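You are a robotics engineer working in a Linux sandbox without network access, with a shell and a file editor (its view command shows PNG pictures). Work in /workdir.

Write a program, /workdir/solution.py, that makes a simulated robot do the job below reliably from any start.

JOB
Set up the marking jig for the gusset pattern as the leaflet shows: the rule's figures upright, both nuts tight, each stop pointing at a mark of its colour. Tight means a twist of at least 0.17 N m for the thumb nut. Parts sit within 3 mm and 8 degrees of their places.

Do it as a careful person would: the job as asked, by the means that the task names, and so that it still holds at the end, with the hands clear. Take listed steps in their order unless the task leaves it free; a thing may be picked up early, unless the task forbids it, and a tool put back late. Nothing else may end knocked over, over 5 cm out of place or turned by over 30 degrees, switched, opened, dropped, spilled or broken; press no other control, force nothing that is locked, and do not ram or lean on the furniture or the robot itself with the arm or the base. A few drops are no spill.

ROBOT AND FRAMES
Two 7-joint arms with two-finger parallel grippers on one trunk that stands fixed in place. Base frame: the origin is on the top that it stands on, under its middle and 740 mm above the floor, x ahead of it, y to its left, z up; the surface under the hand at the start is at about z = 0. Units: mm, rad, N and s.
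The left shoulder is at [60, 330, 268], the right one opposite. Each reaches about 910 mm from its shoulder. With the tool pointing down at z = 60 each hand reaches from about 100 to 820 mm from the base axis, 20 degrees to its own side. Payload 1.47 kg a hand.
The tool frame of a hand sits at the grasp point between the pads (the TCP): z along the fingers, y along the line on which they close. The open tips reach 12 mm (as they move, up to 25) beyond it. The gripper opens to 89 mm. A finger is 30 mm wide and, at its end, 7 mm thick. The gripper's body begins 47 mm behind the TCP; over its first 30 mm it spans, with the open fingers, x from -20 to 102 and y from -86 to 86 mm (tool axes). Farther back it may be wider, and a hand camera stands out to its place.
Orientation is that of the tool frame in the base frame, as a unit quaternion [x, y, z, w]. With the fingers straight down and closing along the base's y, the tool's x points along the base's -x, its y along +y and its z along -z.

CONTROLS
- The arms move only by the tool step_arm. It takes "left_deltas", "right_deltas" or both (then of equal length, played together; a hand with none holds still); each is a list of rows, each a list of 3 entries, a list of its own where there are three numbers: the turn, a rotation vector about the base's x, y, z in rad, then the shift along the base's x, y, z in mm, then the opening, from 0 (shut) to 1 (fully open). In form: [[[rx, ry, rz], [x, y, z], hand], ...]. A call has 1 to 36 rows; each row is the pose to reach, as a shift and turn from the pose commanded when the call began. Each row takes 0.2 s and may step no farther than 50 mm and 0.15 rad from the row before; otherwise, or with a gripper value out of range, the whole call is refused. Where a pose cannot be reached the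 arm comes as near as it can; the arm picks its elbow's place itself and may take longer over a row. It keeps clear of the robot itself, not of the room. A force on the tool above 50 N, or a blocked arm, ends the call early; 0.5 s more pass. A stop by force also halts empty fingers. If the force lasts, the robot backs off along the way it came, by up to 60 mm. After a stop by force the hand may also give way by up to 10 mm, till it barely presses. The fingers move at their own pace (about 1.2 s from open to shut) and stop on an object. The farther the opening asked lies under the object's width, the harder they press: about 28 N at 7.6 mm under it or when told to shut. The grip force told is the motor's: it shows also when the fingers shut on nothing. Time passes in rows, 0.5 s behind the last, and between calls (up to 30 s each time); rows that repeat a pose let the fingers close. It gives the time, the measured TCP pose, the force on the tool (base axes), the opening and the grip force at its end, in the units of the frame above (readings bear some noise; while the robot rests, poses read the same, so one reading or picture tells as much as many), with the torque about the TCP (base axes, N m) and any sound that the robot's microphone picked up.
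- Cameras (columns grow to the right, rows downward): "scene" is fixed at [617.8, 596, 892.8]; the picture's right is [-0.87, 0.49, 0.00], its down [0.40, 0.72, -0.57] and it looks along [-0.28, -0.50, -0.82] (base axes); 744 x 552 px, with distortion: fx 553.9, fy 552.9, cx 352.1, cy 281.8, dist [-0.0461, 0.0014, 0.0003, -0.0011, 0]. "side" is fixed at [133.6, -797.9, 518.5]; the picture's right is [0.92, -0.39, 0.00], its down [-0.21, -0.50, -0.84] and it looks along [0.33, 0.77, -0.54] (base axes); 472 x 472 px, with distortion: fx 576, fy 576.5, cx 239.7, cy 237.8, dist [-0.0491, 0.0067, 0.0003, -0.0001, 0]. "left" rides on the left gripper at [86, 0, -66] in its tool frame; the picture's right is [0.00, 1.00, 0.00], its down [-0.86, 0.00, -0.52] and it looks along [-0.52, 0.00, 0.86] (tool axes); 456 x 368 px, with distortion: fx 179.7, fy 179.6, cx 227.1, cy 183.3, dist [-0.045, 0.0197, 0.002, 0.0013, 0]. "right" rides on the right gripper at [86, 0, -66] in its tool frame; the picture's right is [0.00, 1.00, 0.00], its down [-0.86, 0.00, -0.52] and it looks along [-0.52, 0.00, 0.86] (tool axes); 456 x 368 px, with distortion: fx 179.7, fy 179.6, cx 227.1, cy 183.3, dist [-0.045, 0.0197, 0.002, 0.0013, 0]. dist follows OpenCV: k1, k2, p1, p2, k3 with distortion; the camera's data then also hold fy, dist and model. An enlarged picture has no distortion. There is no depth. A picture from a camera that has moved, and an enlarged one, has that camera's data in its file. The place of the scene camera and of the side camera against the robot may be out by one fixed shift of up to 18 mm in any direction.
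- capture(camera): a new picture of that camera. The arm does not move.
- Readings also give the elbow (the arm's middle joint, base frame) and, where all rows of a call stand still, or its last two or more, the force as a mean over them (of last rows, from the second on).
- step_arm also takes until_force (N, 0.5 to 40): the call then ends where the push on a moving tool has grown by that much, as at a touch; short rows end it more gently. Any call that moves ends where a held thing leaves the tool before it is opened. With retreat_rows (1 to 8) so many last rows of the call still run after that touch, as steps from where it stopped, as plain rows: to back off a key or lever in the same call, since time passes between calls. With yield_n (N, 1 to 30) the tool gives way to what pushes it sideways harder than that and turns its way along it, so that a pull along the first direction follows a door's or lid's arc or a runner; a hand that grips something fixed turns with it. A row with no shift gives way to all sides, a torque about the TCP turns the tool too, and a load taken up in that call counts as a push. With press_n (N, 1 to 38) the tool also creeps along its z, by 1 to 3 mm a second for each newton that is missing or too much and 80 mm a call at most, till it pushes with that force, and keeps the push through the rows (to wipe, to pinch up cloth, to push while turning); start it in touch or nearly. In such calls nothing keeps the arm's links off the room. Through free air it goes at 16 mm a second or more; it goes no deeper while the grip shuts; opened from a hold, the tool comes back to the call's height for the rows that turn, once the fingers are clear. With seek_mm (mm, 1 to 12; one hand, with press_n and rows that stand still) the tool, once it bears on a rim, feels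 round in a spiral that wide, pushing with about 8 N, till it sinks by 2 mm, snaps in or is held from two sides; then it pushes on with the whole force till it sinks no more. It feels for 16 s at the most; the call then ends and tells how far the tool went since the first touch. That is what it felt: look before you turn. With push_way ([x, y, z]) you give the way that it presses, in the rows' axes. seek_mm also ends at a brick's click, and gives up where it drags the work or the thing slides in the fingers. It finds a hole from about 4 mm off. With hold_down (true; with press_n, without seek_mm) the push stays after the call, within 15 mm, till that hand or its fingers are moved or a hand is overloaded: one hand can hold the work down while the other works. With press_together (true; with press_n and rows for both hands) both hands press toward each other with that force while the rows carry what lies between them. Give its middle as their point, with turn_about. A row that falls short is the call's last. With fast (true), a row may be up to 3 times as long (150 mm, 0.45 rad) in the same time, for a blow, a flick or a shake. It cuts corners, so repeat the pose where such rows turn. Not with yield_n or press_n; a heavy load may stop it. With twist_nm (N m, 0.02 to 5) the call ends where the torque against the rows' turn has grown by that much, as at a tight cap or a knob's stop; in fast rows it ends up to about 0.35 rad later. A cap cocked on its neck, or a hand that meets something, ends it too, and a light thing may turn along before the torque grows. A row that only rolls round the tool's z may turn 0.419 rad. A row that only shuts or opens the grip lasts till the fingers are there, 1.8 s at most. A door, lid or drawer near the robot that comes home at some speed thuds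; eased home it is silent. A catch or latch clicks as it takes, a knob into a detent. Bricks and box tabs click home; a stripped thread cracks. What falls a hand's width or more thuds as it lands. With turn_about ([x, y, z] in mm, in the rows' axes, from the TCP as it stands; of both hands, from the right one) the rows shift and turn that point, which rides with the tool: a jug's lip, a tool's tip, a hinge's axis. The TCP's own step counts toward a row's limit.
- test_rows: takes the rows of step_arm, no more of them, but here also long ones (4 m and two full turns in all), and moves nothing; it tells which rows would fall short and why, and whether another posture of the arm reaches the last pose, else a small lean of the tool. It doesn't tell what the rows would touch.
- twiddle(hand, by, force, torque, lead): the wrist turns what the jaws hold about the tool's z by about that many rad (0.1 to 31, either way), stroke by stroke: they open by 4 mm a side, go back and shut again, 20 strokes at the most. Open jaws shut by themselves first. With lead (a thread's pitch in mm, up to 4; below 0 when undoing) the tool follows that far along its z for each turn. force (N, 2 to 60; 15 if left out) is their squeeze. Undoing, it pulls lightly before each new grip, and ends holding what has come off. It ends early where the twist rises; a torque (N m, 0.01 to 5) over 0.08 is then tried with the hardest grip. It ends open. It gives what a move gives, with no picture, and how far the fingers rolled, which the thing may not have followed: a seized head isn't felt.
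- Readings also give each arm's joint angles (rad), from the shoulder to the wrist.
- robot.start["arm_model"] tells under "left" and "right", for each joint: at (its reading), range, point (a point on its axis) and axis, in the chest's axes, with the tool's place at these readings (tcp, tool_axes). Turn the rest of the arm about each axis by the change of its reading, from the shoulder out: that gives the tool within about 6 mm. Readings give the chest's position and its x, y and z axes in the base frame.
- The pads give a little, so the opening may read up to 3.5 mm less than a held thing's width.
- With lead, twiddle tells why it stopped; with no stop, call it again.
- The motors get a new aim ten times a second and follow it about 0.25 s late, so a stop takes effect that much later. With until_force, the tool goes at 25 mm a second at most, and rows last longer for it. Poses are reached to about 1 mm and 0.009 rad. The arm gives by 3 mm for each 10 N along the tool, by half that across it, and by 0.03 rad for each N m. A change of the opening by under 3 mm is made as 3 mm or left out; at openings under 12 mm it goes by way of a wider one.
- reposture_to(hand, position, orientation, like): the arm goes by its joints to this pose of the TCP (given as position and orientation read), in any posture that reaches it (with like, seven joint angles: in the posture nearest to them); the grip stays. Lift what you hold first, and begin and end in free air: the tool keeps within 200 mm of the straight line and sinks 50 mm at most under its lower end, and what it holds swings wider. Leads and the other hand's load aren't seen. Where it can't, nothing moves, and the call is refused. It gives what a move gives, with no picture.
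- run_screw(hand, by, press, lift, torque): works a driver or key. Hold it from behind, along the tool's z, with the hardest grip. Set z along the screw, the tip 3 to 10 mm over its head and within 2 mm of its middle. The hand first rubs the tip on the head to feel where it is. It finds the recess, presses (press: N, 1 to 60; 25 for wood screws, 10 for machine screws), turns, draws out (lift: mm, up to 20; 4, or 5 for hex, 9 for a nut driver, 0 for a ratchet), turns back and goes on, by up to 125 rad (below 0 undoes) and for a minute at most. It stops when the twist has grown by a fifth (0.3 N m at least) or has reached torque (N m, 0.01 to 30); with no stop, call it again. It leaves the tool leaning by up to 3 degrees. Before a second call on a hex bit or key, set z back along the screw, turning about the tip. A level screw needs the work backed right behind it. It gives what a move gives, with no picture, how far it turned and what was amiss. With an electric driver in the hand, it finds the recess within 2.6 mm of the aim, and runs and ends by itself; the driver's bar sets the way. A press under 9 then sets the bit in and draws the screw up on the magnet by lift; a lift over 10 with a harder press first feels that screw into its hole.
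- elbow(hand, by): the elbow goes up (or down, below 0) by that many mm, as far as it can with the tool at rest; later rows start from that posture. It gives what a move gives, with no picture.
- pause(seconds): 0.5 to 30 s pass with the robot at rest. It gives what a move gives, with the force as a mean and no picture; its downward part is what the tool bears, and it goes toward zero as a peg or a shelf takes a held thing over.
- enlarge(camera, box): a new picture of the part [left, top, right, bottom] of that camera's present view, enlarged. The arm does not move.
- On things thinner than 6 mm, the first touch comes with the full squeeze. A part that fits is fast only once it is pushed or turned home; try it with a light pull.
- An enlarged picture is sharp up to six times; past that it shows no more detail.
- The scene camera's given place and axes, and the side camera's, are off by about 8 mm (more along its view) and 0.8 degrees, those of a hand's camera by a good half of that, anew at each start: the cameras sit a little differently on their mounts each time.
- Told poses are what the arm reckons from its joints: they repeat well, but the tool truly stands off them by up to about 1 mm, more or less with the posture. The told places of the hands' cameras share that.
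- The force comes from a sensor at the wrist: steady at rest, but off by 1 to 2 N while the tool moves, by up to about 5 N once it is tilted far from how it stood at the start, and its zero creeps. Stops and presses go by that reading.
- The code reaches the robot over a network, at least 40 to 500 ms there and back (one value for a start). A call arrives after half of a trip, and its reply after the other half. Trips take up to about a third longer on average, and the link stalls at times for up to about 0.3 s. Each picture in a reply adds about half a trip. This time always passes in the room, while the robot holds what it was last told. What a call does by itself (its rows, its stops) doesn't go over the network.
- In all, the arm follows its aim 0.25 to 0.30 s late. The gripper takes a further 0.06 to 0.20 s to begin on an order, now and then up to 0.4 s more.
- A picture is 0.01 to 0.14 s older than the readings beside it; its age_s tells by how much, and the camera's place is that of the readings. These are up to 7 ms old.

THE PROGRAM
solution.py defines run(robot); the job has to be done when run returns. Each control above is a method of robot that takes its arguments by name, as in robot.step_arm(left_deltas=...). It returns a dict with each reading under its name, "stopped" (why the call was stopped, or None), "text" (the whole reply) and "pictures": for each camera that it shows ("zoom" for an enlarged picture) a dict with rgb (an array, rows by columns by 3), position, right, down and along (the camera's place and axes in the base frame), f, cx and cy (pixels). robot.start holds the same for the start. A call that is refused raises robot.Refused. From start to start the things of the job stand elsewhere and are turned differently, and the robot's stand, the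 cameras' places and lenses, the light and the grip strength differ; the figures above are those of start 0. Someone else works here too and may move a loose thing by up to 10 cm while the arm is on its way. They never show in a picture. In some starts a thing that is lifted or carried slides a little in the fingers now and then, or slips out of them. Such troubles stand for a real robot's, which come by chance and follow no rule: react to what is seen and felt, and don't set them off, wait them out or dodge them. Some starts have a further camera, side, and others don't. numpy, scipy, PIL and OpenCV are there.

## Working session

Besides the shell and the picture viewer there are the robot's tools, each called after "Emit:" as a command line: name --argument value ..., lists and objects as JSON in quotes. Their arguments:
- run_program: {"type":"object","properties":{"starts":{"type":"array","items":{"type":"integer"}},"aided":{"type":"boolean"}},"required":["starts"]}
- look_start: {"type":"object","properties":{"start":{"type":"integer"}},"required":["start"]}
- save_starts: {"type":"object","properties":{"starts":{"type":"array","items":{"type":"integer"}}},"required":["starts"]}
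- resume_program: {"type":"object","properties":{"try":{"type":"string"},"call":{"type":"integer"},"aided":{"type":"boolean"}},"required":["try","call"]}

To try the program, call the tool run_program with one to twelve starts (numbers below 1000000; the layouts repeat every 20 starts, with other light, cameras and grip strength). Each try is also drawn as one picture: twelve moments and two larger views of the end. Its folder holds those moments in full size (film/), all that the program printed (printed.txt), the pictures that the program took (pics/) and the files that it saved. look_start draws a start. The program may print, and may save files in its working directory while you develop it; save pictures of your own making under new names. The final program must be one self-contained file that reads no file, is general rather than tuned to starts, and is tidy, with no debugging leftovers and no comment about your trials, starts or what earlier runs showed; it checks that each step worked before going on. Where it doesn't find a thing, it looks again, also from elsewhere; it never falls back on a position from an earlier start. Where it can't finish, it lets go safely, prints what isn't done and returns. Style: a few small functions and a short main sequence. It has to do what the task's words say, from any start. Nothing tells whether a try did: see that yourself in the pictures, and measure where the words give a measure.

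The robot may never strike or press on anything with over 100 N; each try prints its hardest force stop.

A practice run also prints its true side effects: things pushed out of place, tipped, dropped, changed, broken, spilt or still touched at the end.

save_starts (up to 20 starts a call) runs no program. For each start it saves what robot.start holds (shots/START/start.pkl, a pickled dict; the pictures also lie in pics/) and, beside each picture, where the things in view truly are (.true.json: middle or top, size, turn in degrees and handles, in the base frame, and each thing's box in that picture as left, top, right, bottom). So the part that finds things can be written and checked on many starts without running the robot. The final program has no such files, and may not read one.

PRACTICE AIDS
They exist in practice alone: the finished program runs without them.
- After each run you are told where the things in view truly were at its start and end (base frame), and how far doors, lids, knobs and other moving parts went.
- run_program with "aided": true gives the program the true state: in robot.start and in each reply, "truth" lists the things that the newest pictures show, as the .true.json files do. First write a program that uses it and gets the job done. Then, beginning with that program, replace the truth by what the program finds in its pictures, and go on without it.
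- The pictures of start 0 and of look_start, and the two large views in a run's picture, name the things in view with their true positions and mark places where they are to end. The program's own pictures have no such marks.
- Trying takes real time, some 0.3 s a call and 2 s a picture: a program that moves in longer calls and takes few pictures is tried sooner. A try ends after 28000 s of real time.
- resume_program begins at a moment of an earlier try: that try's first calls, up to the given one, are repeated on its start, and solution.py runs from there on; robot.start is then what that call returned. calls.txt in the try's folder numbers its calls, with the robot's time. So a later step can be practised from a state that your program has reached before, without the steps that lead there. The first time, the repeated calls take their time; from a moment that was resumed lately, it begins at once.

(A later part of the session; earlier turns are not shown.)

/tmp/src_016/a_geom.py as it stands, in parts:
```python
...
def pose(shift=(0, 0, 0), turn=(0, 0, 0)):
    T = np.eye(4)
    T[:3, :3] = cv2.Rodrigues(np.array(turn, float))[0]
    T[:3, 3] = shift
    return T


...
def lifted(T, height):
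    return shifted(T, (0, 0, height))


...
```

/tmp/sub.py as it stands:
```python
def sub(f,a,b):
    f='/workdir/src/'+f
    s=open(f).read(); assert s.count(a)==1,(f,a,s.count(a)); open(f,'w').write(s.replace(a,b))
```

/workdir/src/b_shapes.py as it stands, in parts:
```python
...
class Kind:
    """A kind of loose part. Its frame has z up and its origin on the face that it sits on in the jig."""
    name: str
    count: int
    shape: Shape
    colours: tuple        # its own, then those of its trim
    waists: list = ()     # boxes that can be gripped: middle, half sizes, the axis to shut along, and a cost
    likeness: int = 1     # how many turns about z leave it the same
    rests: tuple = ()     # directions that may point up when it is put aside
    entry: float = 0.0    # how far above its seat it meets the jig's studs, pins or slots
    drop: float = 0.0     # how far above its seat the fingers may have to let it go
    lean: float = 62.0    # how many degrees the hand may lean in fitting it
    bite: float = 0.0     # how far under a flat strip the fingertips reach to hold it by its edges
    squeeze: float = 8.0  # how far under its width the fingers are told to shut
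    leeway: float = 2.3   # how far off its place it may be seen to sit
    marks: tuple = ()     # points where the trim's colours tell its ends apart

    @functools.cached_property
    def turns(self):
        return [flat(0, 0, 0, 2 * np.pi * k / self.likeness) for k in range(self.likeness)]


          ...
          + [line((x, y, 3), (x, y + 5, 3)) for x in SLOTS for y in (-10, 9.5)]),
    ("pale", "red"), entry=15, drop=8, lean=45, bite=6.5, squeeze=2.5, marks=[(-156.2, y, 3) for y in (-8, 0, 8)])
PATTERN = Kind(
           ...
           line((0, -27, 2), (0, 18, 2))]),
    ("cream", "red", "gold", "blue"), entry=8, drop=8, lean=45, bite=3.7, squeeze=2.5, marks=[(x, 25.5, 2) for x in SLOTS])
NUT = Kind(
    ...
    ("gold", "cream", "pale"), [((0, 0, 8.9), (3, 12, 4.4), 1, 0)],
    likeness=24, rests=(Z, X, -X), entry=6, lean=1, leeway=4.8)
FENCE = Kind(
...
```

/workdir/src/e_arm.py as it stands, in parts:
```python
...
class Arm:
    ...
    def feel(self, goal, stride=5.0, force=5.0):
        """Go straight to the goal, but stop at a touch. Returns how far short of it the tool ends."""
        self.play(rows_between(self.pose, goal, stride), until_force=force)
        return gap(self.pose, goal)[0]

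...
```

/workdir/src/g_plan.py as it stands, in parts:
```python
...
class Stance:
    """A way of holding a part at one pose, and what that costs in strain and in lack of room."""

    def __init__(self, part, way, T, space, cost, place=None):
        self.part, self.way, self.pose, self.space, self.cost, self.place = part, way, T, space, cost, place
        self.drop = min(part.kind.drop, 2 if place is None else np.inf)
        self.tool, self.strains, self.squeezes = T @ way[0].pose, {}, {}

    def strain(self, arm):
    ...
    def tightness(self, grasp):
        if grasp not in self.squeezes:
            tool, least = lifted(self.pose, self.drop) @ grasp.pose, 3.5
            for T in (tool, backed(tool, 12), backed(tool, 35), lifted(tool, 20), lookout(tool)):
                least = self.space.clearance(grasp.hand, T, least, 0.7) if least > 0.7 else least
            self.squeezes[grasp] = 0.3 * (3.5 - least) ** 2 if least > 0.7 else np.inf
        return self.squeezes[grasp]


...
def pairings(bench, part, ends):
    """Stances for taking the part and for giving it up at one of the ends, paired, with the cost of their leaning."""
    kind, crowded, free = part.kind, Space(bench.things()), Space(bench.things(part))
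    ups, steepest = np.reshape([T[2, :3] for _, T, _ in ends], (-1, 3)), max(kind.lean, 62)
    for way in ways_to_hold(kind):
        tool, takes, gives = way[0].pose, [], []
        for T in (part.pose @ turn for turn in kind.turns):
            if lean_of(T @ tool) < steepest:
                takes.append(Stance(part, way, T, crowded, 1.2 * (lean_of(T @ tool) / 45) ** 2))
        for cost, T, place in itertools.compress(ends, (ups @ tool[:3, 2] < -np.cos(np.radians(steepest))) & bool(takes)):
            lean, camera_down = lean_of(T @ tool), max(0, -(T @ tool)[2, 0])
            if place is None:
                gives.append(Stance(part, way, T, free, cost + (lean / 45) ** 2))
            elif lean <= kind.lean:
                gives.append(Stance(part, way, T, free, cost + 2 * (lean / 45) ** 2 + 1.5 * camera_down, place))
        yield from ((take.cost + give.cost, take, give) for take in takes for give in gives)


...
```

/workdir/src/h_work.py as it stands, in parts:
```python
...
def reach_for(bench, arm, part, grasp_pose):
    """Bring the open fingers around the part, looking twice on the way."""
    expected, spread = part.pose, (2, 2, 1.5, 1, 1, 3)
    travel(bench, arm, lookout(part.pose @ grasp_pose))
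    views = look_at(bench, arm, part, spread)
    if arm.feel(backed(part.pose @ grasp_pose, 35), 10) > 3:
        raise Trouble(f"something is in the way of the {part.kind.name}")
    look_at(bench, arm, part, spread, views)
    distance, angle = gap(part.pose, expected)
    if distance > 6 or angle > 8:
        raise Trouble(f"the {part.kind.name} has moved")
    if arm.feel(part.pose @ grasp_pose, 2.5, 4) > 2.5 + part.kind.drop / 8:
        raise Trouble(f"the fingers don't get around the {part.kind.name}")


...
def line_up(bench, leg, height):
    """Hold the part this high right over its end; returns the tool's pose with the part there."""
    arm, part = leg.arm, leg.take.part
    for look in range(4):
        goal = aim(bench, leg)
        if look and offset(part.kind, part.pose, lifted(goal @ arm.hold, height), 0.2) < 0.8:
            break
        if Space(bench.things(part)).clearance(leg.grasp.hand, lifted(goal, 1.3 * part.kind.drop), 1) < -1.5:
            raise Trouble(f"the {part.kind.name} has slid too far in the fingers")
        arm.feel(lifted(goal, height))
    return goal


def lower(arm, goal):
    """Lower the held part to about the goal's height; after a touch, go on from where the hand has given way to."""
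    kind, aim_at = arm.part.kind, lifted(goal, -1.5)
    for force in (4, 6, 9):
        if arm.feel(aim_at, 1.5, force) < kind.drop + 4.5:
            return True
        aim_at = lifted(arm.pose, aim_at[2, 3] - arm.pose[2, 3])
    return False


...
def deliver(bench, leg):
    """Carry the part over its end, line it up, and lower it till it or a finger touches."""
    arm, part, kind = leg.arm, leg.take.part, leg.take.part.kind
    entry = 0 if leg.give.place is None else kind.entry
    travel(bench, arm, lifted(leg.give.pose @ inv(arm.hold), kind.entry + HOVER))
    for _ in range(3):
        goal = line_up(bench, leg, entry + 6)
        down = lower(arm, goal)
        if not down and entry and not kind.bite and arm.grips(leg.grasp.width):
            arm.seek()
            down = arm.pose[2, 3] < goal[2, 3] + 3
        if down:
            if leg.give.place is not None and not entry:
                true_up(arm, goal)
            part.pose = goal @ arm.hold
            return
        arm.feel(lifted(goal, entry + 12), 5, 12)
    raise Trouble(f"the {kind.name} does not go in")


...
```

```bash
cd /workdir; export OMP_NUM_THREADS=1 OPENBLAS_NUM_THREADS=1; cat > /tmp/e.py <<'E'
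import sys; sys.path.insert(0,'/tmp')
from sub import sub
sub('b_shapes.py','''    drop: float = 0.0     # how far above its seat the fingers may have to let it go
''','''    slack: tuple = (0, 0, 0)  # how far short a finger's touch may stop the hand in taking, resting and fitting it
''')
sub('b_shapes.py','entry=15, drop=8,','entry=15, slack=(2, 0, 8),')
sub('b_shapes.py','entry=8, drop=8,','entry=8, slack=(2, 0, 8),')
sub('b_shapes.py','entry=6, lean=1,','entry=6, slack=(0, 5.5, 0), lean=1,')
sub('g_plan.py','''    def __init__(self, part, way, T, space, cost, place=None):
        self.part, self.way, self.pose, self.space, self.cost, self.place = part, way, T, space, cost, place
        self.drop = min(part.kind.drop, 2 if place is None else np.inf)
        self.tool, self.strains, self.squeezes = T @ way[0].pose, {}, {}
''','''    def __init__(self, part, way, T, space, slack, cost, place=None):
        self.part, self.way, self.pose, self.space, self.place = part, way, T, space, place
        self.slack, self.cost, self.tool, self.strains, self.squeezes = slack, cost, T @ way[0].pose, {}, {}
''')
sub('g_plan.py','lifted(self.pose, self.drop)','lifted(self.pose, self.slack)')
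sub('g_plan.py','Stance(part, way, T, crowded, 1.2','Stance(part, way, T, crowded, kind.slack[0], 1.2')
sub('g_plan.py','Stance(part, way, T, free, cost + (lean','Stance(part, way, T, free, kind.slack[1], cost + (lean')
sub('g_plan.py','Stance(part, way, T, free, cost + 2','Stance(part, way, T, free, kind.slack[2], cost + 2')
sub('h_work.py','> 2.5 + part.kind.drop / 8:','> 3:')
sub('h_work.py','lifted(goal, 1.3 * part.kind.drop), 1) < -1.5','lifted(goal, 1.3 * leg.give.slack), 1) < -1.5')
sub('h_work.py','''def lower(arm, goal):
    """Lower the held part to about the goal's height; after a touch, go on from where the hand has given way to."""
    kind, aim_at = arm.part.kind, lifted(goal, -1.5)
    for force in (4, 6, 9):
        if arm.feel(aim_at, 1.5, force) < kind.drop + 4.5:
            return True
        aim_at = lifted(arm.pose, aim_at[2, 3] - arm.pose[2, 3])
''','''def lower(arm, goal, slack):
    """Lower the hand to within the slack of the goal's height; after a touch, go on from where it has given way to."""
    for force in (4, 6, 9):
        if arm.feel(goal, 1.5, force) < slack:
            return True
        goal = lifted(arm.pose, goal[2, 3] - arm.pose[2, 3])
''')
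sub('h_work.py','down = lower(arm, goal)','down = lower(arm, lifted(goal, -1.5), leg.give.slack + 4.5)')
sub('h_work.py','goal = line_up(bench, leg, entry + 6)','goal = line_up(bench, leg, max(entry, leg.give.slack) + 6)')
E
python /tmp/e.py; grep -n "drop" src/*.py; cat /tmp/o1;  python /tmp/p1.py 2 > /tmp/o2 2>&1 & python /tmp/p1.py 3 >/tmp/o3 2>&1; wait; head -6 /tmp/o2; head -14 /tmp/o3
```

```text
== start 3 [364. 259.] 2
  rule        l up   0 w 30.0 gc0.0 lean  0>  0 str 0.1 0.4 tight 0.3 0.8 SEAT 0.2s
  nut         l up   0 w 24.0 gc0.1 lean  0>  0 str 0.0 0.1 tight 0.3 0.0 rest [304. 100.   0.] up0 1.6s
  nut         r up   0 w 24.0 gc-0.0 lean  0>  0 str 0.1 0.1 tight 0.3 0.0 SEAT 0.6s
  fence       l up   0 w 55.5 gc1.0 lean 20> 20 str 0.1 1.0 tight 0.3 0.0 SEAT 1.0s
  pattern     l up   0 w 58.0 gc0.0 lean  0>  0 str 0.0 0.3 tight 0.3 0.4 SEAT 0.1s
  red stop    r up   0 w 19.5 gc0.4 lean  0>  0 str 0.1 0.2 tight 0.3 0.0 SEAT 1.4s
  red stop    r up  90 w 19.5 gc1.6 lean 40> 50 str 1.0 0.5 tight 1.7 0.0 rest [286.  84.  12.] up0 11.0s
  red stop    r up   0 w 15.6 gc0.4 lean  0>  0 str 0.0 0.2 tight 0.3 0.0 SEAT 0.7s
  yellow stop r up   0 w 15.6 gc0.3 lean  0>  0 str 0.0 0.0 tight 0.5 0.0 rest [320. 102.  12.] up0 55.8s
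  red stop    r up  90 w 28.5 gc2.1 lean  0>  0 str 0.0 0.0 tight 0.4 0.6 rest [242.  66.   8.] up90 27.4s
  red stop    l up  90 w 19.5 gc1.9 lean 50> 40 str 0.1 0.5 tight 0.3 0.0 rest [400. 102.  12.] up0 4.1s
  red stop    l up   0 w 15.6 gc0.4 lean  0>  0 str 0.0 0.2 tight 0.3 0.0 SEAT 0.5s
  yellow stop r up   0 w 19.5 gc0.5 lean  0>  0 str 0.1 0.1 tight 0.3 0.0 SEAT 1.2s
  yellow stop l up   0 w 15.6 gc0.4 lean  0>  0 str 0.1 0.1 tight 0.3 0.0 SEAT 0.5s
  blue stop   l up  90 w 19.5 gc1.9 lean 50> 40 str 0.8 0.0 tight 0.3 0.0 rest [284.  85.  12.] up0 6.1s
  blue stop   r up   0 w 19.5 gc0.7 lean 10> 10 str 0.1 0.1 tight 0.3 0.0 SEAT 1.0s
  blue stop   r up  90 w 31.8 gc1.1 lean  0>  0 str 0.0 0.0 tight 0.3 0.0 rest [280.  85.   8.] up90 4.2s
  blue stop   r up  90 w 19.5 gc1.9 lean 50> 40 str 0.0 0.3 tight 0.3 0.0 rest [386. 104.  12.] up0 7.9s
  blue stop   l up   0 w 15.6 gc0.4 lean  0>  0 str 0.1 0.1 tight 0.3 0.0 SEAT 0.6s
  try square  l up   0 w 13.2 gc0.1 lean  0>  0 str 0.0 0.0 tight 0.3 0.0 SEAT 0.7s
  weight      r up   0 w 19.2 gc-0.0 lean  0>  0 str 0.1 0.1 tight 0.3 0.0 SEAT 4.9s
  weight      l up   0 w 19.2 gc-0.0 lean  0>  0 str 0.1 0.1 tight 0.3 0.0 SEAT 1.9s
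  pencil      l up   0 w  7.4 gc-0.0 lean 10> 10 str 0.7 0.0 tight 0.3 0.0 SEAT 1.7s
  legs 23 rows [573, 560]
== start 11 [268.  89.] 41
  rule        l up   0 w 30.0 gc0.0 lean  0>  0 str 0.6 0.5 tight 0.3 0.8 SEAT 0.1s
  nut         l up   0 w 24.0 gc-0.0 lean  0>  0 str 0.2 0.0 tight 0.3 0.0 SEAT 0.6s
  fence       l up   0 w 55.5 gc0.6 lean  0>  0 str 1.0 0.0 tight 0.3 0.0 SEAT 0.4s
  pattern     l up   0 w 58.0 gc0.0 lean  0>  0 str 0.1 0.0 tight 0.3 0.4 SEAT 0.1s
  red stop    r up   0 w 19.5 gc0.4 lean  0>  0 str 0.1 0.1 tight 0.3 0.0 SEAT 0.9s
  red stop    r up   0 w 15.6 gc0.4 lean  0>  0 str 0.7 0.0 tight 0.3 0.0 SEAT 0.7s
  red stop    r up 180 w 15.6 gc1.6 lean 30> 60 str 0.0 1.4 tight 1.4 0.2 rest [367. -62.  10.] up90 16.9s
  red stop    r up  90 w 15.6 gc1.2 lean 40> 50 str 0.6 0.0 tight 0.3 0.4 rest [ 444. -105.   12.] up0 4.2s
  red stop    r up   0 w 15.6 gc0.4 lean  0>  0 str 0.0 0.2 tight 0.3 0.0 SEAT 0.7s
  yellow stop r up   0 w 19.5 gc0.4 lean  0>  0 str 0.3 0.0 tight 0.3 0.0 SEAT 0.6s
  yellow stop r up  90 w 19.5 gc1.9 lean 50> 40 str 0.0 0.4 tight 0.3 0.0 rest [368. -58.  12.] up0 5.5s
  yellow stop r up   0 w 15.6 gc0.4 lean  0>  0 str 0.0 0.0 tight 0.3 0.0 SEAT 0.6s
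  blue stop   l up   0 w 19.5 gc0.4 lean  0>  0 str 0.1 0.9 tight 0.3 0.0 SEAT 1.1s
  blue stop   r up  90 w 28.5 gc2.1 lean  0>  0 str 0.1 0.1 tight 0.3 0.6 rest [362. -54.   8.] up90 15.8s
  blue stop   l up  90 w 19.5 gc1.9 lean 50> 40 str 0.8 0.1 tight 0.3 0.0 rest [400.  22.  12.] up0 5.8s
  blue stop   r up   0 w 19.5 gc0.4 lean  0>  0 str 0.1 0.1 tight 0.3 0.0 SEAT 0.7s
  try square  l up   0 w 13.2 gc0.1 lean  0>  0 str 0.1 0.3 tight 0.3 0.0 SEAT 0.3s
  weight      l up   0 w 19.2 gc-0.0 lean 10> 10 str 0.0 0.0 tight 0.3 0.0 SEAT 3.6s
  weight      l up   0 w 19.2 gc-0.0 lean 10> 10 str 0.1 0.0 tight 0.3 0.0 SEAT 1.6s
  pencil      r up   0 w  7.4 gc-0.0 lean 10> 10 str 0.3 0.1 tight 0.3 0.0 SEAT 0.7s
  legs 20 rows [486, 605]
== start 2 [333. 148.] 155
  rule        l up   0 w 30.0 gc0.0 lean  0>  0 str 0.8 0.1 tight 0.3 0.8 SEAT 0.2s
  nut         l up  90 w 24.0 gc1.1 lean 40> 50 str 0.0 0.9 tight 1.0 0.6 rest [484. 260.   0.] up0 7.1s
  nut         l up   0 w 24.0 gc-0.0 lean  0>  0 str 0.0 0.0 tight 0.3 0.0 SEAT 0.5s
  fence       l up  84 w 17.7 gc2.4 lean 16> 20 str 0.7 0.0 tight 0.6 0.0 rest [484. 263.  11.] up90 8.8s
  fence       r up  90 w 55.5 gc1.9 lean 30> 60 str 0.2 0.5 tight 0.3 0.4 SEAT 0.9s
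== start 3 [364. 259.] 2
  rule        l up   0 w 30.0 gc0.0 lean  0>  0 str 0.1 0.4 tight 0.3 0.8 SEAT 0.2s
  nut         l up   0 w 24.0 gc-0.0 lean  0>  0 str 0.0 0.1 tight 0.3 0.0 rest [304. 100.   0.] up0 1.0s
  nut         r up   0 w 24.0 gc-0.0 lean  0>  0 str 0.1 0.1 tight 0.3 0.0 SEAT 0.6s
  fence       l up   0 w 55.5 gc1.0 lean 20> 20 str 0.1 1.0 tight 0.3 0.0 SEAT 1.0s
  pattern     l up   0 w 58.0 gc0.0 lean  0>  0 str 0.0 0.3 tight 0.3 0.4 SEAT 0.1s
  red stop    r up   0 w 19.5 gc0.4 lean  0>  0 str 0.1 0.2 tight 0.3 0.0 SEAT 1.4s
  red stop    r up  90 w 19.5 gc1.6 lean 40> 50 str 1.0 0.5 tight 1.7 0.0 rest [286.  84.  12.] up0 11.2s
  red stop    r up   0 w 15.6 gc0.4 lean  0>  0 str 0.0 0.2 tight 0.3 0.0 SEAT 0.7s
  yellow stop r up   0 w 15.6 gc0.3 lean  0>  0 str 0.0 0.0 tight 0.5 0.0 rest [320. 102.  12.] up0 55.4s
  red stop    r up  90 w 28.5 gc2.1 lean  0>  0 str 0.0 0.0 tight 0.4 0.6 rest [242.  66.   8.] up90 26.3s
  red stop    l up  90 w 19.5 gc1.9 lean 50> 40 str 0.1 0.5 tight 0.3 0.0 rest [400. 102.  12.] up0 4.1s
  red stop    l up   0 w 15.6 gc0.4 lean  0>  0 str 0.0 0.2 tight 0.3 0.0 SEAT 0.5s
  yellow stop r up   0 w 19.5 gc0.5 lean  0>  0 str 0.1 0.1 tight 0.3 0.0 SEAT 1.2s
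```

```bash
cd /workdir; cat src/*.py > solution.py; python -c "import solution" && python -m pyflakes solution.py 2>/dev/null | head
```

```text
(no output)
```

Emit:
run_program --starts '[21,23,25,26,28,29,31,32,33,36,37,38]' --aided true

```text
start 21: the program ran to its end; ended at 1460 s after 822 calls; force stops 0; side effects: none; picture: runs/023_start21/film.png
truly, at the start (base frame, mm): marking jig middle [336.0, 23.0, 18.0], turned 24.0 degrees; gusset pattern middle [408.0, 445.0, 22.0], turned -5.0 degrees; inch rule middle [402.0, 367.0, 23.0], turned -5.0 degrees; end fence middle [378.0, 309.0, 24.0], turned -95.0 degrees; short pencil middle [288.0, 316.0, 61.0], turned -95.0 degrees; try square middle [239.0, -220.0, 17.0], turned -123.0 degrees; brass weight middle [212.0, -345.0, 25.0], turned -108.0 degrees; brass weight middle [321.0, -311.0, 25.0], turned -49.0 degrees; red notch stop middle [383.0, -304.0, 25.0], turned -108.0 degrees; yellow notch stop middle [545.0, -202.0, 16.0], turned 175.0 degrees; red notch stop middle [425.0, -422.0, 25.0], turned -108.0 degrees; blue notch stop middle [442.0, -251.0, 23.0], turned -23.0 degrees; red notch stop middle [601.0, -336.0, 8.0], turned -66.0 degrees; yellow notch stop middle [394.0, -390.0, 23.0], turned -34.0 degrees; blue notch stop middle [440.0, -375.0, 25.0], turned -108.0 degrees; thumb nut middle [482.0, 298.0, 15.0], turned 41.0 degrees
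truly, at the end (base frame, mm): marking jig middle [336.0, 23.0, 18.0], turned 23.0 degrees; gusset pattern middle [345.0, 3.0, 21.0], turned 24.0 degrees; inch rule middle [327.0, 44.0, 22.0], turned 24.0 degrees; end fence middle [200.0, -79.0, 23.0], turned -157.0 degrees; short pencil middle [512.0, 51.0, 60.0], turned -74.0 degrees; try square middle [380.0, 20.0, 32.0], turned 24.0 degrees; brass weight middle [446.0, 42.0, 40.0], turned 84.0 degrees; brass weight middle [268.0, -36.0, 40.0], turned -41.0 degrees; red notch stop middle [270.0, 47.0, 24.0], turned 23.0 degrees; yellow notch stop middle [387.0, 98.0, 24.0], turned 23.0 degrees; red notch stop middle [197.0, 25.0, 24.0], turned -156.0 degrees; blue notch stop middle [317.0, 67.0, 24.0], turned 23.0 degrees; red notch stop middle [340.0, 77.0, 24.0], turned 24.0 degrees; yellow notch stop middle [224.0, 27.0, 24.0], turned 24.0 degrees; blue notch stop middle [433.0, 118.0, 24.0], turned 23.0 degrees; thumb nut middle [173.0, -22.0, 30.0], turned -31.0 degrees
Trying again: the nut is not where it was expected.
The jig is set up.

start 23: the program ran to its end; ended at 2246 s after 952 calls; force stops 0; side effects: none; picture: runs/023_start23/film.png
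truly, at the start (base frame, mm): marking jig middle [363.0, 258.0, 18.0], turned 2.0 degrees; gusset pattern middle [337.0, 600.0, 22.0], turned 0.0 degrees; inch rule middle [336.0, 522.0, 23.0], turned 0.0 degrees; end fence middle [316.0, 462.0, 24.0], turned -90.0 degrees; short pencil middle [226.0, 462.0, 61.0], turned -90.0 degrees; try square middle [248.0, -90.0, 17.0], turned 0.0 degrees; brass weight middle [418.0, -167.0, 25.0], turned 116.0 degrees; brass weight middle [325.0, -177.0, 25.0], turned 9.0 degrees; red notch stop middle [337.0, -51.0, 23.0], turned 180.0 degrees; yellow notch stop middle [429.0, 12.0, 23.0], turned -162.0 degrees; red notch stop middle [529.0, -209.0, 8.0], turned 6.0 degrees; blue notch stop middle [349.0, -16.0, 15.0], turned 4.0 degrees; red notch stop middle [424.0, -35.0, 15.0], turned -15.0 degrees; yellow notch stop middle [402.0, -109.0, 25.0], turned -80.0 degrees; blue notch stop middle [564.0, -78.0, 8.0], turned 67.0 degrees; thumb nut middle [406.0, 461.0, 20.0], turned -90.0 degrees
truly, at the end (base frame, mm): marking jig middle [363.0, 258.0, 18.0], turned 2.0 degrees; gusset pattern middle [337.0, 600.0, 22.0], turned 0.0 degrees; inch rule middle [361.0, 281.0, 22.0], turned 3.0 degrees; end fence middle [316.0, 462.0, 24.0], turned -90.0 degrees; short pencil middle [226.0, 462.0, 61.0], turned -90.0 degrees; try square middle [248.0, -90.0, 17.0], turned 0.0 degrees; brass weight middle [418.0, -167.0, 25.0], turned 116.0 degrees; brass weight middle [325.0, -177.0, 25.0], turned 9.0 degrees; red notch stop middle [337.0, -51.0, 23.0], turned 180.0 degrees; yellow notch stop middle [429.0, 12.0, 23.0], turned -162.0 degrees; red notch stop middle [529.0, -209.0, 8.0], turned 6.0 degrees; blue notch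 stop middle [349.0, -16.0, 15.0], turned 4.0 degrees; red notch stop middle [424.0, -35.0, 15.0], turned -15.0 degrees; yellow notch stop middle [402.0, -109.0, 25.0], turned -80.0 degrees; blue notch stop middle [564.0, -78.0, 8.0], turned 67.0 degrees; thumb nut middle [194.0, 274.0, 30.0], turned 63.0 degrees
Looking again: a nut is not tight.
Looking again: a nut is not tight.
Looking again: a nut is not tight.
Not done: a nut is not tight. Still to be fitted: pattern, pencil, fence, try square, weight, red stop, yellow stop, blue stop.

start 25: the program ran to its end; ended at 1774 s after 1000 calls; force stops 0; side effects: none; picture: runs/023_start25/film.png
truly, at the start (base frame, mm): marking jig middle [400.0, 20.0, 18.0], turned -90.0 degrees; gusset pattern middle [372.0, 435.0, 22.0], turned -3.0 degrees; inch rule middle [369.0, 358.0, 23.0], turned -3.0 degrees; end fence middle [346.0, 298.0, 24.0], turned -93.0 degrees; short pencil middle [256.0, 302.0, 61.0], turned -93.0 degrees; try square middle [314.0, -347.0, 17.0], turned 14.0 degrees; brass weight middle [215.0, -308.0, 25.0], turned 50.0 degrees; brass weight middle [348.0, -411.0, 25.0], turned 86.0 degrees; red notch stop middle [392.0, -318.0, 25.0], turned -79.0 degrees; yellow notch stop middle [486.0, -245.0, 21.0], turned 11.0 degrees; red notch stop middle [442.0, -403.0, 15.0], turned -170.0 degrees; blue notch stop middle [410.0, -245.0, 23.0], turned -45.0 degrees; red notch stop middle [433.0, -282.0, 23.0], turned -85.0 degrees; yellow notch stop middle [401.0, -367.0, 25.0], turned -79.0 degrees; blue notch stop middle [550.0, -377.0, 16.0], turned 34.0 degrees; thumb nut middle [429.0, 309.0, 15.0], turned 73.0 degrees
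truly, at the end (base frame, mm): marking jig middle [400.0, 20.0, 18.0], turned -90.0 degrees; gusset pattern middle [377.0, 20.0, 21.0], turned -90.0 degrees; inch rule middle [423.0, 21.0, 22.0], turned -90.0 degrees; end fence middle [359.0, 185.0, 23.0], turned -90.0 degrees; short pencil middle [355.0, -152.0, 60.0], turned -131.0 degrees; try square middle [380.0, -17.0, 32.0], turned -90.0 degrees; brass weight middle [373.0, 105.0, 40.0], turned 19.0 degrees; brass weight middle [374.0, -88.0, 40.0], turned -50.0 degrees; red notch stop middle [448.0, 71.0, 24.0], turned -90.0 degrees; yellow notch stop middle [447.0, -56.0, 24.0], turned -90.0 degrees; red notch stop middle [447.0, -5.0, 24.0], turned -90.0 degrees; blue notch stop middle [447.0, 20.0, 24.0], turned -90.0 degrees; red notch stop middle [448.0, 148.0, 24.0], turned -90.0 degrees; yellow notch stop middle [448.0, 122.0, 24.0], turned -90.0 degrees; blue notch stop middle [447.0, -107.0, 24.0], turned -90.0 degrees; thumb nut middle [423.0, 188.0, 30.0], turned 19.0 degrees
Trying again: the yellow stop has slipped.
The jig is set up.

start 26: the program ran to its end; ended at 1446 s after 768 calls; force stops 0; side effects: none; picture: runs/023_start26/film.png
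truly, at the start (base frame, mm): marking jig middle [328.0, 36.0, 18.0], turned -157.0 degrees; gusset pattern middle [363.0, 421.0, 22.0], turned 10.0 degrees; inch rule middle [377.0, 344.0, 23.0], turned 10.0 degrees; end fence middle [232.0, 240.0, 19.0], turned -39.0 degrees; short pencil middle [280.0, 265.0, 61.0], turned -80.0 degrees; try square middle [223.0, -244.0, 17.0], turned -95.0 degrees; brass weight middle [314.0, -257.0, 25.0], turned 26.0 degrees; brass weight middle [255.0, -339.0, 25.0], turned -89.0 degrees; red notch stop middle [381.0, -261.0, 25.0], turned -96.0 degrees; yellow notch stop middle [457.0, -192.0, 23.0], turned 122.0 degrees; red notch stop middle [511.0, -422.0, 15.0], turned -158.0 degrees; blue notch stop middle [365.0, -184.0, 23.0], turned -105.0 degrees; red notch stop middle [488.0, -243.0, 22.0], turned 175.0 degrees; yellow notch stop middle [396.0, -335.0, 23.0], turned -174.0 degrees; blue notch stop middle [452.0, -318.0, 25.0], turned -96.0 degrees; thumb nut middle [446.0, 284.0, 15.0], turned -51.0 degrees
truly, at the end (base frame, mm): marking jig middle [328.0, 36.0, 18.0], turned -157.0 degrees; gusset pattern middle [319.0, 57.0, 21.0], turned -157.0 degrees; inch rule middle [336.0, 15.0, 22.0], turned -157.0 degrees; end fence middle [464.0, 138.0, 23.0], turned 23.0 degrees; short pencil middle [152.0, 11.0, 60.0], turned -150.0 degrees; try square middle [285.0, 40.0, 32.0], turned -157.0 degrees; brass weight middle [397.0, 94.0, 40.0], turned -174.0 degrees; brass weight middle [217.0, 19.0, 40.0], turned 53.0 degrees; red notch stop middle [463.0, 42.0, 24.0], turned -157.0 degrees; yellow notch stop middle [440.0, 33.0, 24.0], turned -157.0 degrees; red notch stop middle [323.0, -18.0, 24.0], turned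 -157.0 degrees; blue notch stop middle [229.0, -57.0, 24.0], turned -157.0 degrees; red notch stop middle [393.0, 13.0, 24.0], turned -157.0 degrees; yellow notch stop middle [276.0, -37.0, 24.0], turned -157.0 degrees; blue notch stop middle [347.0, -7.0, 24.0], turned -157.0 degrees; thumb nut middle [182.0, -50.0, 30.0], turned 53.0 degrees
Trying again: the try square did not come up.
The jig is set up.

start 28: the program ran to its end; ended at 1695 s after 884 calls; force stops 0; side effects: none; picture: runs/023_start28/film.png
truly, at the start (base frame, mm): marking jig middle [329.0, 70.0, 18.0], turned -120.0 degrees; gusset pattern middle [351.0, 483.0, 22.0], turned 3.0 degrees; inch rule middle [355.0, 405.0, 23.0], turned 3.0 degrees; end fence middle [191.0, 336.0, 21.0], turned 42.0 degrees; short pencil middle [248.0, 340.0, 61.0], turned -87.0 degrees; try square middle [203.0, -227.0, 17.0], turned -96.0 degrees; brass weight middle [312.0, -346.0, 25.0], turned 63.0 degrees; brass weight middle [272.0, -245.0, 25.0], turned 10.0 degrees; red notch stop middle [345.0, -252.0, 25.0], turned -96.0 degrees; yellow notch stop middle [404.0, -216.0, 23.0], turned 13.0 degrees; red notch stop middle [410.0, -359.0, 25.0], turned -96.0 degrees; blue notch stop middle [350.0, -202.0, 25.0], turned -96.0 degrees; red notch stop middle [489.0, -285.0, 16.0], turned -6.0 degrees; yellow notch stop middle [340.0, -302.0, 25.0], turned -96.0 degrees; blue notch stop middle [393.0, -308.0, 23.0], turned 83.0 degrees; thumb nut middle [389.0, 328.0, 14.0], turned -113.0 degrees
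truly, at the end (base frame, mm): marking jig middle [329.0, 70.0, 18.0], turned -120.0 degrees; gusset pattern middle [309.0, 82.0, 21.0], turned -120.0 degrees; inch rule middle [349.0, 59.0, 22.0], turned -120.0 degrees; end fence middle [377.0, 232.0, 23.0], turned -120.0 degrees; short pencil middle [204.0, -56.0, 60.0], turned 49.0 degrees; try square middle [292.0, 46.0, 32.0], turned -120.0 degrees; brass weight middle [251.0, -10.0, 40.0], turned 99.0 degrees; brass weight middle [348.0, 156.0, 40.0], turned -62.0 degrees; red notch stop middle [434.0, 156.0, 24.0], turned -120.0 degrees; yellow notch stop middle [421.0, 134.0, 24.0], turned -120.0 degrees; red notch stop middle [396.0, 90.0, 24.0], turned -120.0 degrees; blue notch stop middle [370.0, 46.0, 24.0], turned -120.0 degrees; red notch stop middle [357.0, 24.0, 24.0], turned -120.0 degrees; yellow notch stop middle [332.0, -20.0, 24.0], turned -120.0 degrees; blue notch stop middle [306.0, -64.0, 24.0], turned -120.0 degrees; thumb nut middle [264.0, -87.0, 30.0], turned 85.0 degrees
The jig is set up.

start 29: the program ran to its end; ended at 1678 s after 910 calls; force stops 0; side effects: none; picture: runs/023_start29/film.png
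truly, at the start (base frame, mm): marking jig middle [333.0, 16.0, 18.0], turned 33.0 degrees; gusset pattern middle [351.0, 446.0, 22.0], turned 13.0 degrees; inch rule middle [368.0, 370.0, 23.0], turned 13.0 degrees; end fence middle [255.0, 238.0, 15.0], turned 109.0 degrees; short pencil middle [275.0, 287.0, 61.0], turned -77.0 degrees; try square middle [244.0, -257.0, 17.0], turned -92.0 degrees; brass weight middle [333.0, -232.0, 25.0], turned -48.0 degrees; brass weight middle [374.0, -354.0, 25.0], turned -30.0 degrees; red notch stop middle [388.0, -271.0, 25.0], turned -92.0 degrees; yellow notch stop middle [546.0, -233.0, 16.0], turned 70.0 degrees; red notch stop middle [470.0, -406.0, 27.0], turned -106.0 degrees; blue notch stop middle [409.0, -196.0, 27.0], turned 177.0 degrees; red notch stop middle [464.0, -274.0, 25.0], turned -92.0 degrees; yellow notch stop middle [307.0, -298.0, 23.0], turned -163.0 degrees; blue notch stop middle [463.0, -324.0, 25.0], turned -92.0 degrees; thumb nut middle [405.0, 310.0, 14.0], turned 84.0 degrees
truly, at the end (base frame, mm): marking jig middle [333.0, 16.0, 18.0], turned 33.0 degrees; gusset pattern middle [346.0, -3.0, 21.0], turned 33.0 degrees; inch rule middle [320.0, 35.0, 22.0], turned 33.0 degrees; end fence middle [216.0, -107.0, 23.0], turned 33.0 degrees; short pencil middle [502.0, 72.0, 60.0], turned 5.0 degrees; try square middle [376.0, 20.0, 32.0], turned 33.0 degrees; brass weight middle [278.0, -52.0, 40.0], turned 49.0 degrees; brass weight middle [439.0, 53.0, 40.0], turned -99.0 degrees; red notch stop middle [265.0, 29.0, 24.0], turned 33.0 degrees; yellow notch stop middle [222.0, 1.0, 24.0], turned 33.0 degrees; red notch stop middle [201.0, -13.0, 24.0], turned 33.0 degrees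; blue notch stop middle [414.0, 125.0, 24.0], turned 33.0 degrees; red notch stop middle [328.0, 70.0, 24.0], turned 33.0 degrees; yellow notch stop middle [371.0, 98.0, 24.0], turned 33.0 degrees; blue notch stop middle [307.0, 56.0, 24.0], turned 33.0 degrees; thumb nut middle [179.0, -56.0, 30.0], turned -71.0 degrees
Trying again: the nut did not come up.
Trying again: the nut is not where it was expected.
Trying again: the right hand was stopped on its way.
The jig is set up.

start 31: the program ran to its end; ended at 914 s after 558 calls; force stops 0; side effects: none; picture: runs/023_start31/film.png
truly, at the start (base frame, mm): marking jig middle [267.0, 89.0, 18.0], turned 41.0 degrees; gusset pattern middle [352.0, 501.0, 22.0], turned -13.0 degrees; inch rule middle [334.0, 425.0, 23.0], turned -13.0 degrees; end fence middle [301.0, 371.0, 24.0], turned -103.0 degrees; short pencil middle [213.0, 392.0, 61.0], turned -103.0 degrees; try square middle [260.0, -218.0, 17.0], turned -123.0 degrees; brass weight middle [248.0, -334.0, 25.0], turned 68.0 degrees; brass weight middle [346.0, -355.0, 25.0], turned -153.0 degrees; red notch stop middle [328.0, -271.0, 23.0], turned -88.0 degrees; yellow notch stop middle [545.0, -173.0, 8.0], turned 88.0 degrees; red notch stop middle [426.0, -370.0, 23.0], turned 91.0 degrees; blue notch stop middle [414.0, -202.0, 23.0], turned 179.0 degrees; red notch stop middle [530.0, -246.0, 16.0], turned -93.0 degrees; yellow notch stop middle [374.0, -306.0, 25.0], turned -95.0 degrees; blue notch stop middle [409.0, -316.0, 15.0], turned -34.0 degrees; thumb nut middle [389.0, 351.0, 20.0], turned -103.0 degrees
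truly, at the end (base frame, mm): marking jig middle [267.0, 89.0, 18.0], turned 41.0 degrees; gusset pattern middle [352.0, 501.0, 22.0], turned -13.0 degrees; inch rule middle [252.0, 106.0, 22.0], turned 41.0 degrees; end fence middle [301.0, 371.0, 24.0], turned -103.0 degrees; short pencil middle [213.0, 392.0, 61.0], turned -103.0 degrees; try square middle [260.0, -218.0, 17.0], turned -123.0 degrees; brass weight middle [248.0, -334.0, 25.0], turned 68.0 degrees; brass weight middle [346.0, -355.0, 25.0], turned -153.0 degrees; red notch stop middle [328.0, -271.0, 23.0], turned -88.0 degrees; yellow notch stop middle [545.0, -173.0, 8.0], turned 88.0 degrees; red notch stop middle [426.0, -370.0, 23.0], turned 91.0 degrees; blue notch stop middle [414.0, -202.0, 23.0], turned 179.0 degrees; red notch stop middle [530.0, -246.0, 16.0], turned -93.0 degrees; yellow notch stop middle [374.0, -306.0, 25.0], turned -95.0 degrees; blue notch stop middle [409.0, -316.0, 15.0], turned -34.0 degrees; thumb nut middle [123.0, -4.0, 37.0], turned 34.0 degrees
Trying again: the left hand was stopped on its way.
Looking again: no hand has room to turn the nut.
Looking again: no hand has room to turn the nut.
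Looking again: no hand has room to turn the nut.
Not done: no hand has room to turn the nut. Still to be fitted: pattern, pencil, fence, try square, weight, red stop, yellow stop, blue stop, nut.

start 32: the program ran to its end; ended at 1612 s after 787 calls; force stops 0; side effects: none; picture: runs/023_start32/film.png
truly, at the start (base frame, mm): marking jig middle [316.0, 57.0, 18.0], turned 180.0 degrees; gusset pattern middle [373.0, 388.0, 22.0], turned 3.0 degrees; inch rule middle [377.0, 310.0, 23.0], turned 3.0 degrees; end fence middle [360.0, 249.0, 24.0], turned -87.0 degrees; short pencil middle [271.0, 244.0, 61.0], turned -87.0 degrees; try square middle [216.0, -297.0, 17.0], turned -81.0 degrees; brass weight middle [227.0, -398.0, 25.0], turned -81.0 degrees; brass weight middle [400.0, -283.0, 25.0], turned 164.0 degrees; red notch stop middle [287.0, -265.0, 23.0], turned -157.0 degrees; yellow notch stop middle [407.0, -197.0, 27.0], turned 27.0 degrees; red notch stop middle [407.0, -389.0, 23.0], turned 112.0 degrees; blue notch stop middle [343.0, -215.0, 23.0], turned -74.0 degrees; red notch stop middle [456.0, -232.0, 23.0], turned -100.0 degrees; yellow notch stop middle [361.0, -383.0, 23.0], turned 28.0 degrees; blue notch stop middle [425.0, -346.0, 23.0], turned 111.0 degrees; thumb nut middle [450.0, 254.0, 20.0], turned -87.0 degrees
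truly, at the end (base frame, mm): marking jig middle [316.0, 57.0, 18.0], turned 180.0 degrees; gusset pattern middle [317.0, 80.0, 21.0], turned 180.0 degrees; inch rule middle [316.0, 34.0, 22.0], turned 180.0 degrees; end fence middle [481.0, 97.0, 23.0], turned -180.0 degrees; short pencil middle [145.0, 103.0, 60.0], turned 102.0 degrees; try square middle [277.0, 78.0, 32.0], turned 179.0 degrees; brass weight middle [208.0, 84.0, 40.0], turned 172.0 degrees; brass weight middle [401.0, 84.0, 40.0], turned 164.0 degrees; red notch stop middle [443.0, 9.0, 24.0], turned 180.0 degrees; yellow notch stop middle [418.0, 10.0, 24.0], turned -180.0 degrees; red notch stop middle [367.0, 10.0, 24.0], turned 180.0 degrees; blue notch stop middle [188.0, 11.0, 24.0], turned 180.0 degrees; red notch stop middle [291.0, 10.0, 24.0], turned -180.0 degrees; yellow notch stop middle [239.0, 10.0, 24.0], turned 180.0 degrees; blue notch stop middle [316.0, 10.0, 24.0], turned 180.0 degrees; thumb nut middle [484.0, 34.0, 30.0], turned -88.0 degrees
Trying again: the nut did not come up.
The jig is set up.

start 33: the program ran to its end; ended at 2302 s after 1103 calls; force stops 0; side effects: none; picture: runs/023_start33/film.png
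truly, at the start (base frame, mm): marking jig middle [300.0, 170.0, 18.0], turned -90.0 degrees; gusset pattern middle [220.0, 577.0, 22.0], turned 2.0 degrees; inch rule middle [223.0, 499.0, 23.0], turned 2.0 degrees; end fence middle [204.0, 438.0, 24.0], turned -88.0 degrees; short pencil middle [114.0, 436.0, 61.0], turned -88.0 degrees; try square middle [155.0, -127.0, 17.0], turned -87.0 degrees; brass weight middle [239.0, -107.0, 25.0], turned 3.0 degrees; brass weight middle [227.0, -191.0, 25.0], turned 160.0 degrees; red notch stop middle [336.0, -138.0, 22.0], turned 99.0 degrees; yellow notch stop middle [393.0, -53.0, 23.0], turned -63.0 degrees; red notch stop middle [421.0, -229.0, 27.0], turned -51.0 degrees; blue notch stop middle [342.0, -80.0, 15.0], turned -2.0 degrees; red notch stop middle [408.0, -132.0, 23.0], turned 174.0 degrees; yellow notch stop middle [303.0, -180.0, 25.0], turned -87.0 degrees; blue notch stop middle [379.0, -175.0, 25.0], turned -87.0 degrees; thumb nut middle [294.0, 441.0, 20.0], turned -88.0 degrees
truly, at the end (base frame, mm): marking jig middle [300.0, 170.0, 18.0], turned -90.0 degrees; gusset pattern middle [277.0, 170.0, 21.0], turned -90.0 degrees; inch rule middle [323.0, 170.0, 22.0], turned -90.0 degrees; end fence middle [259.0, 335.0, 23.0], turned -90.0 degrees; short pencil middle [255.0, -2.0, 60.0], turned -145.0 degrees; try square middle [279.0, 131.0, 32.0], turned -90.0 degrees; brass weight middle [273.0, 255.0, 40.0], turned -27.0 degrees; brass weight middle [273.0, 62.0, 40.0], turned 164.0 degrees; red notch stop middle [348.0, 144.0, 24.0], turned -90.0 degrees; yellow notch stop middle [347.0, 272.0, 24.0], turned -90.0 degrees; red notch stop middle [347.0, 297.0, 24.0], turned -90.0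 degrees; blue notch stop middle [348.0, 44.0, 24.0], turned -90.0 degrees; red notch stop middle [347.0, 221.0, 24.0], turned -90.0 degrees; yellow notch stop middle [348.0, 94.0, 24.0], turned -90.0 degrees; blue notch stop middle [348.0, 170.0, 24.0], turned -90.0 degrees; thumb nut middle [323.0, 2.0, 30.0], turned 48.0 degrees
Trying again: the left hand was stopped on its way.
Trying again: the left hand was stopped on its way.
Trying again: the left hand was stopped on its way.
Trying again: the blue stop is not where it was expected.
Looking again: the blue stop could not be fitted.
The jig is set up.

start 36: the program ran to its end; ended at 1715 s after 895 calls; force stops 0; side effects: none; picture: runs/023_start36/film.png
truly, at the start (base frame, mm): marking jig middle [400.0, 170.0, 18.0], turned -90.0 degrees; gusset pattern middle [345.0, 576.0, 22.0], turned 12.0 degrees; inch rule middle [361.0, 499.0, 23.0], turned 12.0 degrees; end fence middle [353.0, 436.0, 24.0], turned -78.0 degrees; short pencil middle [265.0, 418.0, 61.0], turned -78.0 degrees; try square middle [268.0, -120.0, 17.0], turned -90.0 degrees; brass weight middle [263.0, -221.0, 25.0], turned -90.0 degrees; brass weight middle [338.0, -221.0, 25.0], turned -90.0 degrees; red notch stop middle [365.0, -152.0, 23.0], turned -176.0 degrees; yellow notch stop middle [488.0, -80.0, 25.0], turned -90.0 degrees; red notch stop middle [450.0, -275.0, 16.0], turned 88.0 degrees; blue notch stop middle [412.0, -80.0, 25.0], turned -90.0 degrees; red notch stop middle [556.0, -144.0, 16.0], turned 151.0 degrees; yellow notch stop middle [412.0, -180.0, 25.0], turned -90.0 degrees; blue notch stop middle [519.0, -184.0, 21.0], turned 0.0 degrees; thumb nut middle [473.0,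 457.0, 14.0], turned 20.0 degrees
truly, at the end (base frame, mm): marking jig middle [400.0, 170.0, 18.0], turned -90.0 degrees; gusset pattern middle [377.0, 169.0, 21.0], turned -90.0 degrees; inch rule middle [423.0, 170.0, 22.0], turned -90.0 degrees; end fence middle [359.0, 335.0, 23.0], turned -90.0 degrees; short pencil middle [355.0, -2.0, 60.0], turned -160.0 degrees; try square middle [379.0, 130.0, 32.0], turned -90.0 degrees; brass weight middle [372.0, 61.0, 40.0], turned -57.0 degrees; brass weight middle [373.0, 255.0, 40.0], turned 63.0 degrees; red notch stop middle [447.0, 297.0, 24.0], turned -90.0 degrees; yellow notch stop middle [447.0, 271.0, 24.0], turned -90.0 degrees; red notch stop middle [447.0, 221.0, 24.0], turned -90.0 degrees; blue notch stop middle [447.0, 170.0, 24.0], turned -90.0 degrees; red notch stop middle [447.0, 145.0, 24.0], turned -91.0 degrees; yellow notch stop middle [448.0, 94.0, 24.0], turned -90.0 degrees; blue notch stop middle [448.0, 43.0, 24.0], turned -90.0 degrees; thumb nut middle [423.0, 338.0, 30.0], turned -83.0 degrees
Trying again: the fence did not come up.
The jig is set up.

start 37: the program ran to its end; ended at 1629 s after 871 calls; force stops 0; side effects: none; picture: runs/023_start37/film.png
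truly, at the start (base frame, mm): marking jig middle [340.0, 130.0, 18.0], turned 141.0 degrees; gusset pattern middle [295.0, 519.0, 22.0], turned 10.0 degrees; inch rule middle [308.0, 443.0, 23.0], turned 10.0 degrees; end fence middle [252.0, 362.0, 24.0], turned -159.0 degrees; short pencil middle [210.0, 365.0, 61.0], turned -80.0 degrees; try square middle [252.0, -175.0, 17.0], turned -160.0 degrees; brass weight middle [223.0, -299.0, 25.0], turned -76.0 degrees; brass weight middle [296.0, -281.0, 25.0], turned -76.0 degrees; red notch stop middle [346.0, -175.0, 25.0], turned -76.0 degrees; yellow notch stop middle [435.0, -95.0, 20.0], turned 29.0 degrees; red notch stop middle [472.0, -243.0, 23.0], turned -44.0 degrees; blue notch stop middle [334.0, -126.0, 25.0], turned -76.0 degrees; red notch stop middle [420.0, -157.0, 25.0], turned -76.0 degrees; yellow notch stop middle [327.0, -217.0, 23.0], turned 101.0 degrees; blue notch stop middle [412.0, -213.0, 23.0], turned -179.0 degrees; thumb nut middle [347.0, 402.0, 14.0], turned 172.0 degrees
truly, at the end (base frame, mm): marking jig middle [340.0, 130.0, 18.0], turned 141.0 degrees; gusset pattern middle [355.0, 148.0, 21.0], turned 141.0 degrees; inch rule middle [325.0, 113.0, 22.0], turned 141.0 degrees; end fence middle [493.0, 57.0, 23.0], turned 141.0 degrees; short pencil middle [235.0, 274.0, 60.0], turned -16.0 degrees; try square middle [323.0, 170.0, 32.0], turned 141.0 degrees; brass weight middle [275.0, 219.0, 40.0], turned -116.0 degrees; brass weight middle [424.0, 97.0, 40.0], turned 77.0 degrees; red notch stop middle [408.0, 13.0, 24.0], turned 141.0 degrees; yellow notch stop middle [250.0, 141.0, 24.0], turned 141.0 degrees; red notch stop middle [290.0, 110.0, 24.0], turned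 141.0 degrees; blue notch stop middle [310.0, 93.0, 24.0], turned 141.0 degrees; red notch stop middle [349.0, 61.0, 24.0], turned 141.0 degrees; yellow notch stop middle [389.0, 29.0, 24.0], turned 141.0 degrees; blue notch stop middle [211.0, 174.0, 24.0], turned 141.0 degrees; thumb nut middle [195.0, 218.0, 30.0], turned 23.0 degrees
The jig is set up.

start 38: the program ran to its end; ended at 1493 s after 799 calls; force stops 0; side effects: none; picture: runs/023_start38/film.png
truly, at the start (base frame, mm): marking jig middle [361.0, 89.0, 18.0], turned -177.0 degrees; gusset pattern middle [401.0, 600.0, 22.0], turned -6.0 degrees; inch rule middle [393.0, 522.0, 23.0], turned -6.0 degrees; end fence middle [540.0, 376.0, 15.0], turned 2.0 degrees; short pencil middle [277.0, 475.0, 61.0], turned -96.0 degrees; try square middle [247.0, -101.0, 17.0], turned -104.0 degrees; brass weight middle [301.0, -227.0, 25.0], turned -75.0 degrees; brass weight middle [363.0, -239.0, 25.0], turned -2.0 degrees; red notch stop middle [361.0, -101.0, 23.0], turned -114.0 degrees; yellow notch stop middle [536.0, -54.0, 27.0], turned 116.0 degrees; red notch stop middle [452.0, -279.0, 16.0], turned -70.0 degrees; blue notch stop middle [415.0, -33.0, 8.0], turned -13.0 degrees; red notch stop middle [489.0, -130.0, 25.0], turned -90.0 degrees; yellow notch stop middle [333.0, -158.0, 23.0], turned 58.0 degrees; blue notch stop middle [489.0, -180.0, 25.0], turned -90.0 degrees; thumb nut middle [431.0, 434.0, 17.0], turned -54.0 degrees
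truly, at the end (base frame, mm): marking jig middle [361.0, 89.0, 18.0], turned -177.0 degrees; gusset pattern middle [360.0, 112.0, 21.0], turned -177.0 degrees; inch rule middle [362.0, 67.0, 22.0], turned -177.0 degrees; end fence middle [524.0, 138.0, 23.0], turned -177.0 degrees; short pencil middle [187.0, 125.0, 60.0], turned -158.0 degrees; try square middle [322.0, 108.0, 32.0], turned -177.0 degrees; brass weight middle [252.0, 110.0, 40.0], turned -147.0 degrees; brass weight middle [446.0, 121.0, 40.0], turned 152.0 degrees; red notch stop middle [491.0, 49.0, 24.0], turned -177.0 degrees; yellow notch stop middle [465.0, 47.0, 24.0], turned -177.0 degrees; red notch stop middle [338.0, 40.0, 24.0], turned -177.0 degrees; blue notch stop middle [237.0, 35.0, 24.0], turned -177.0 degrees; red notch stop middle [415.0, 44.0, 24.0], turned -177.0 degrees; yellow notch stop middle [287.0, 38.0, 24.0], turned -177.0 degrees; blue notch stop middle [364.0, 42.0, 24.0], turned -177.0 degrees; thumb nut middle [194.0, 57.0, 30.0], turned 142.0 degrees
Trying again: the fence is not where it was expected.
The jig is set up.
```

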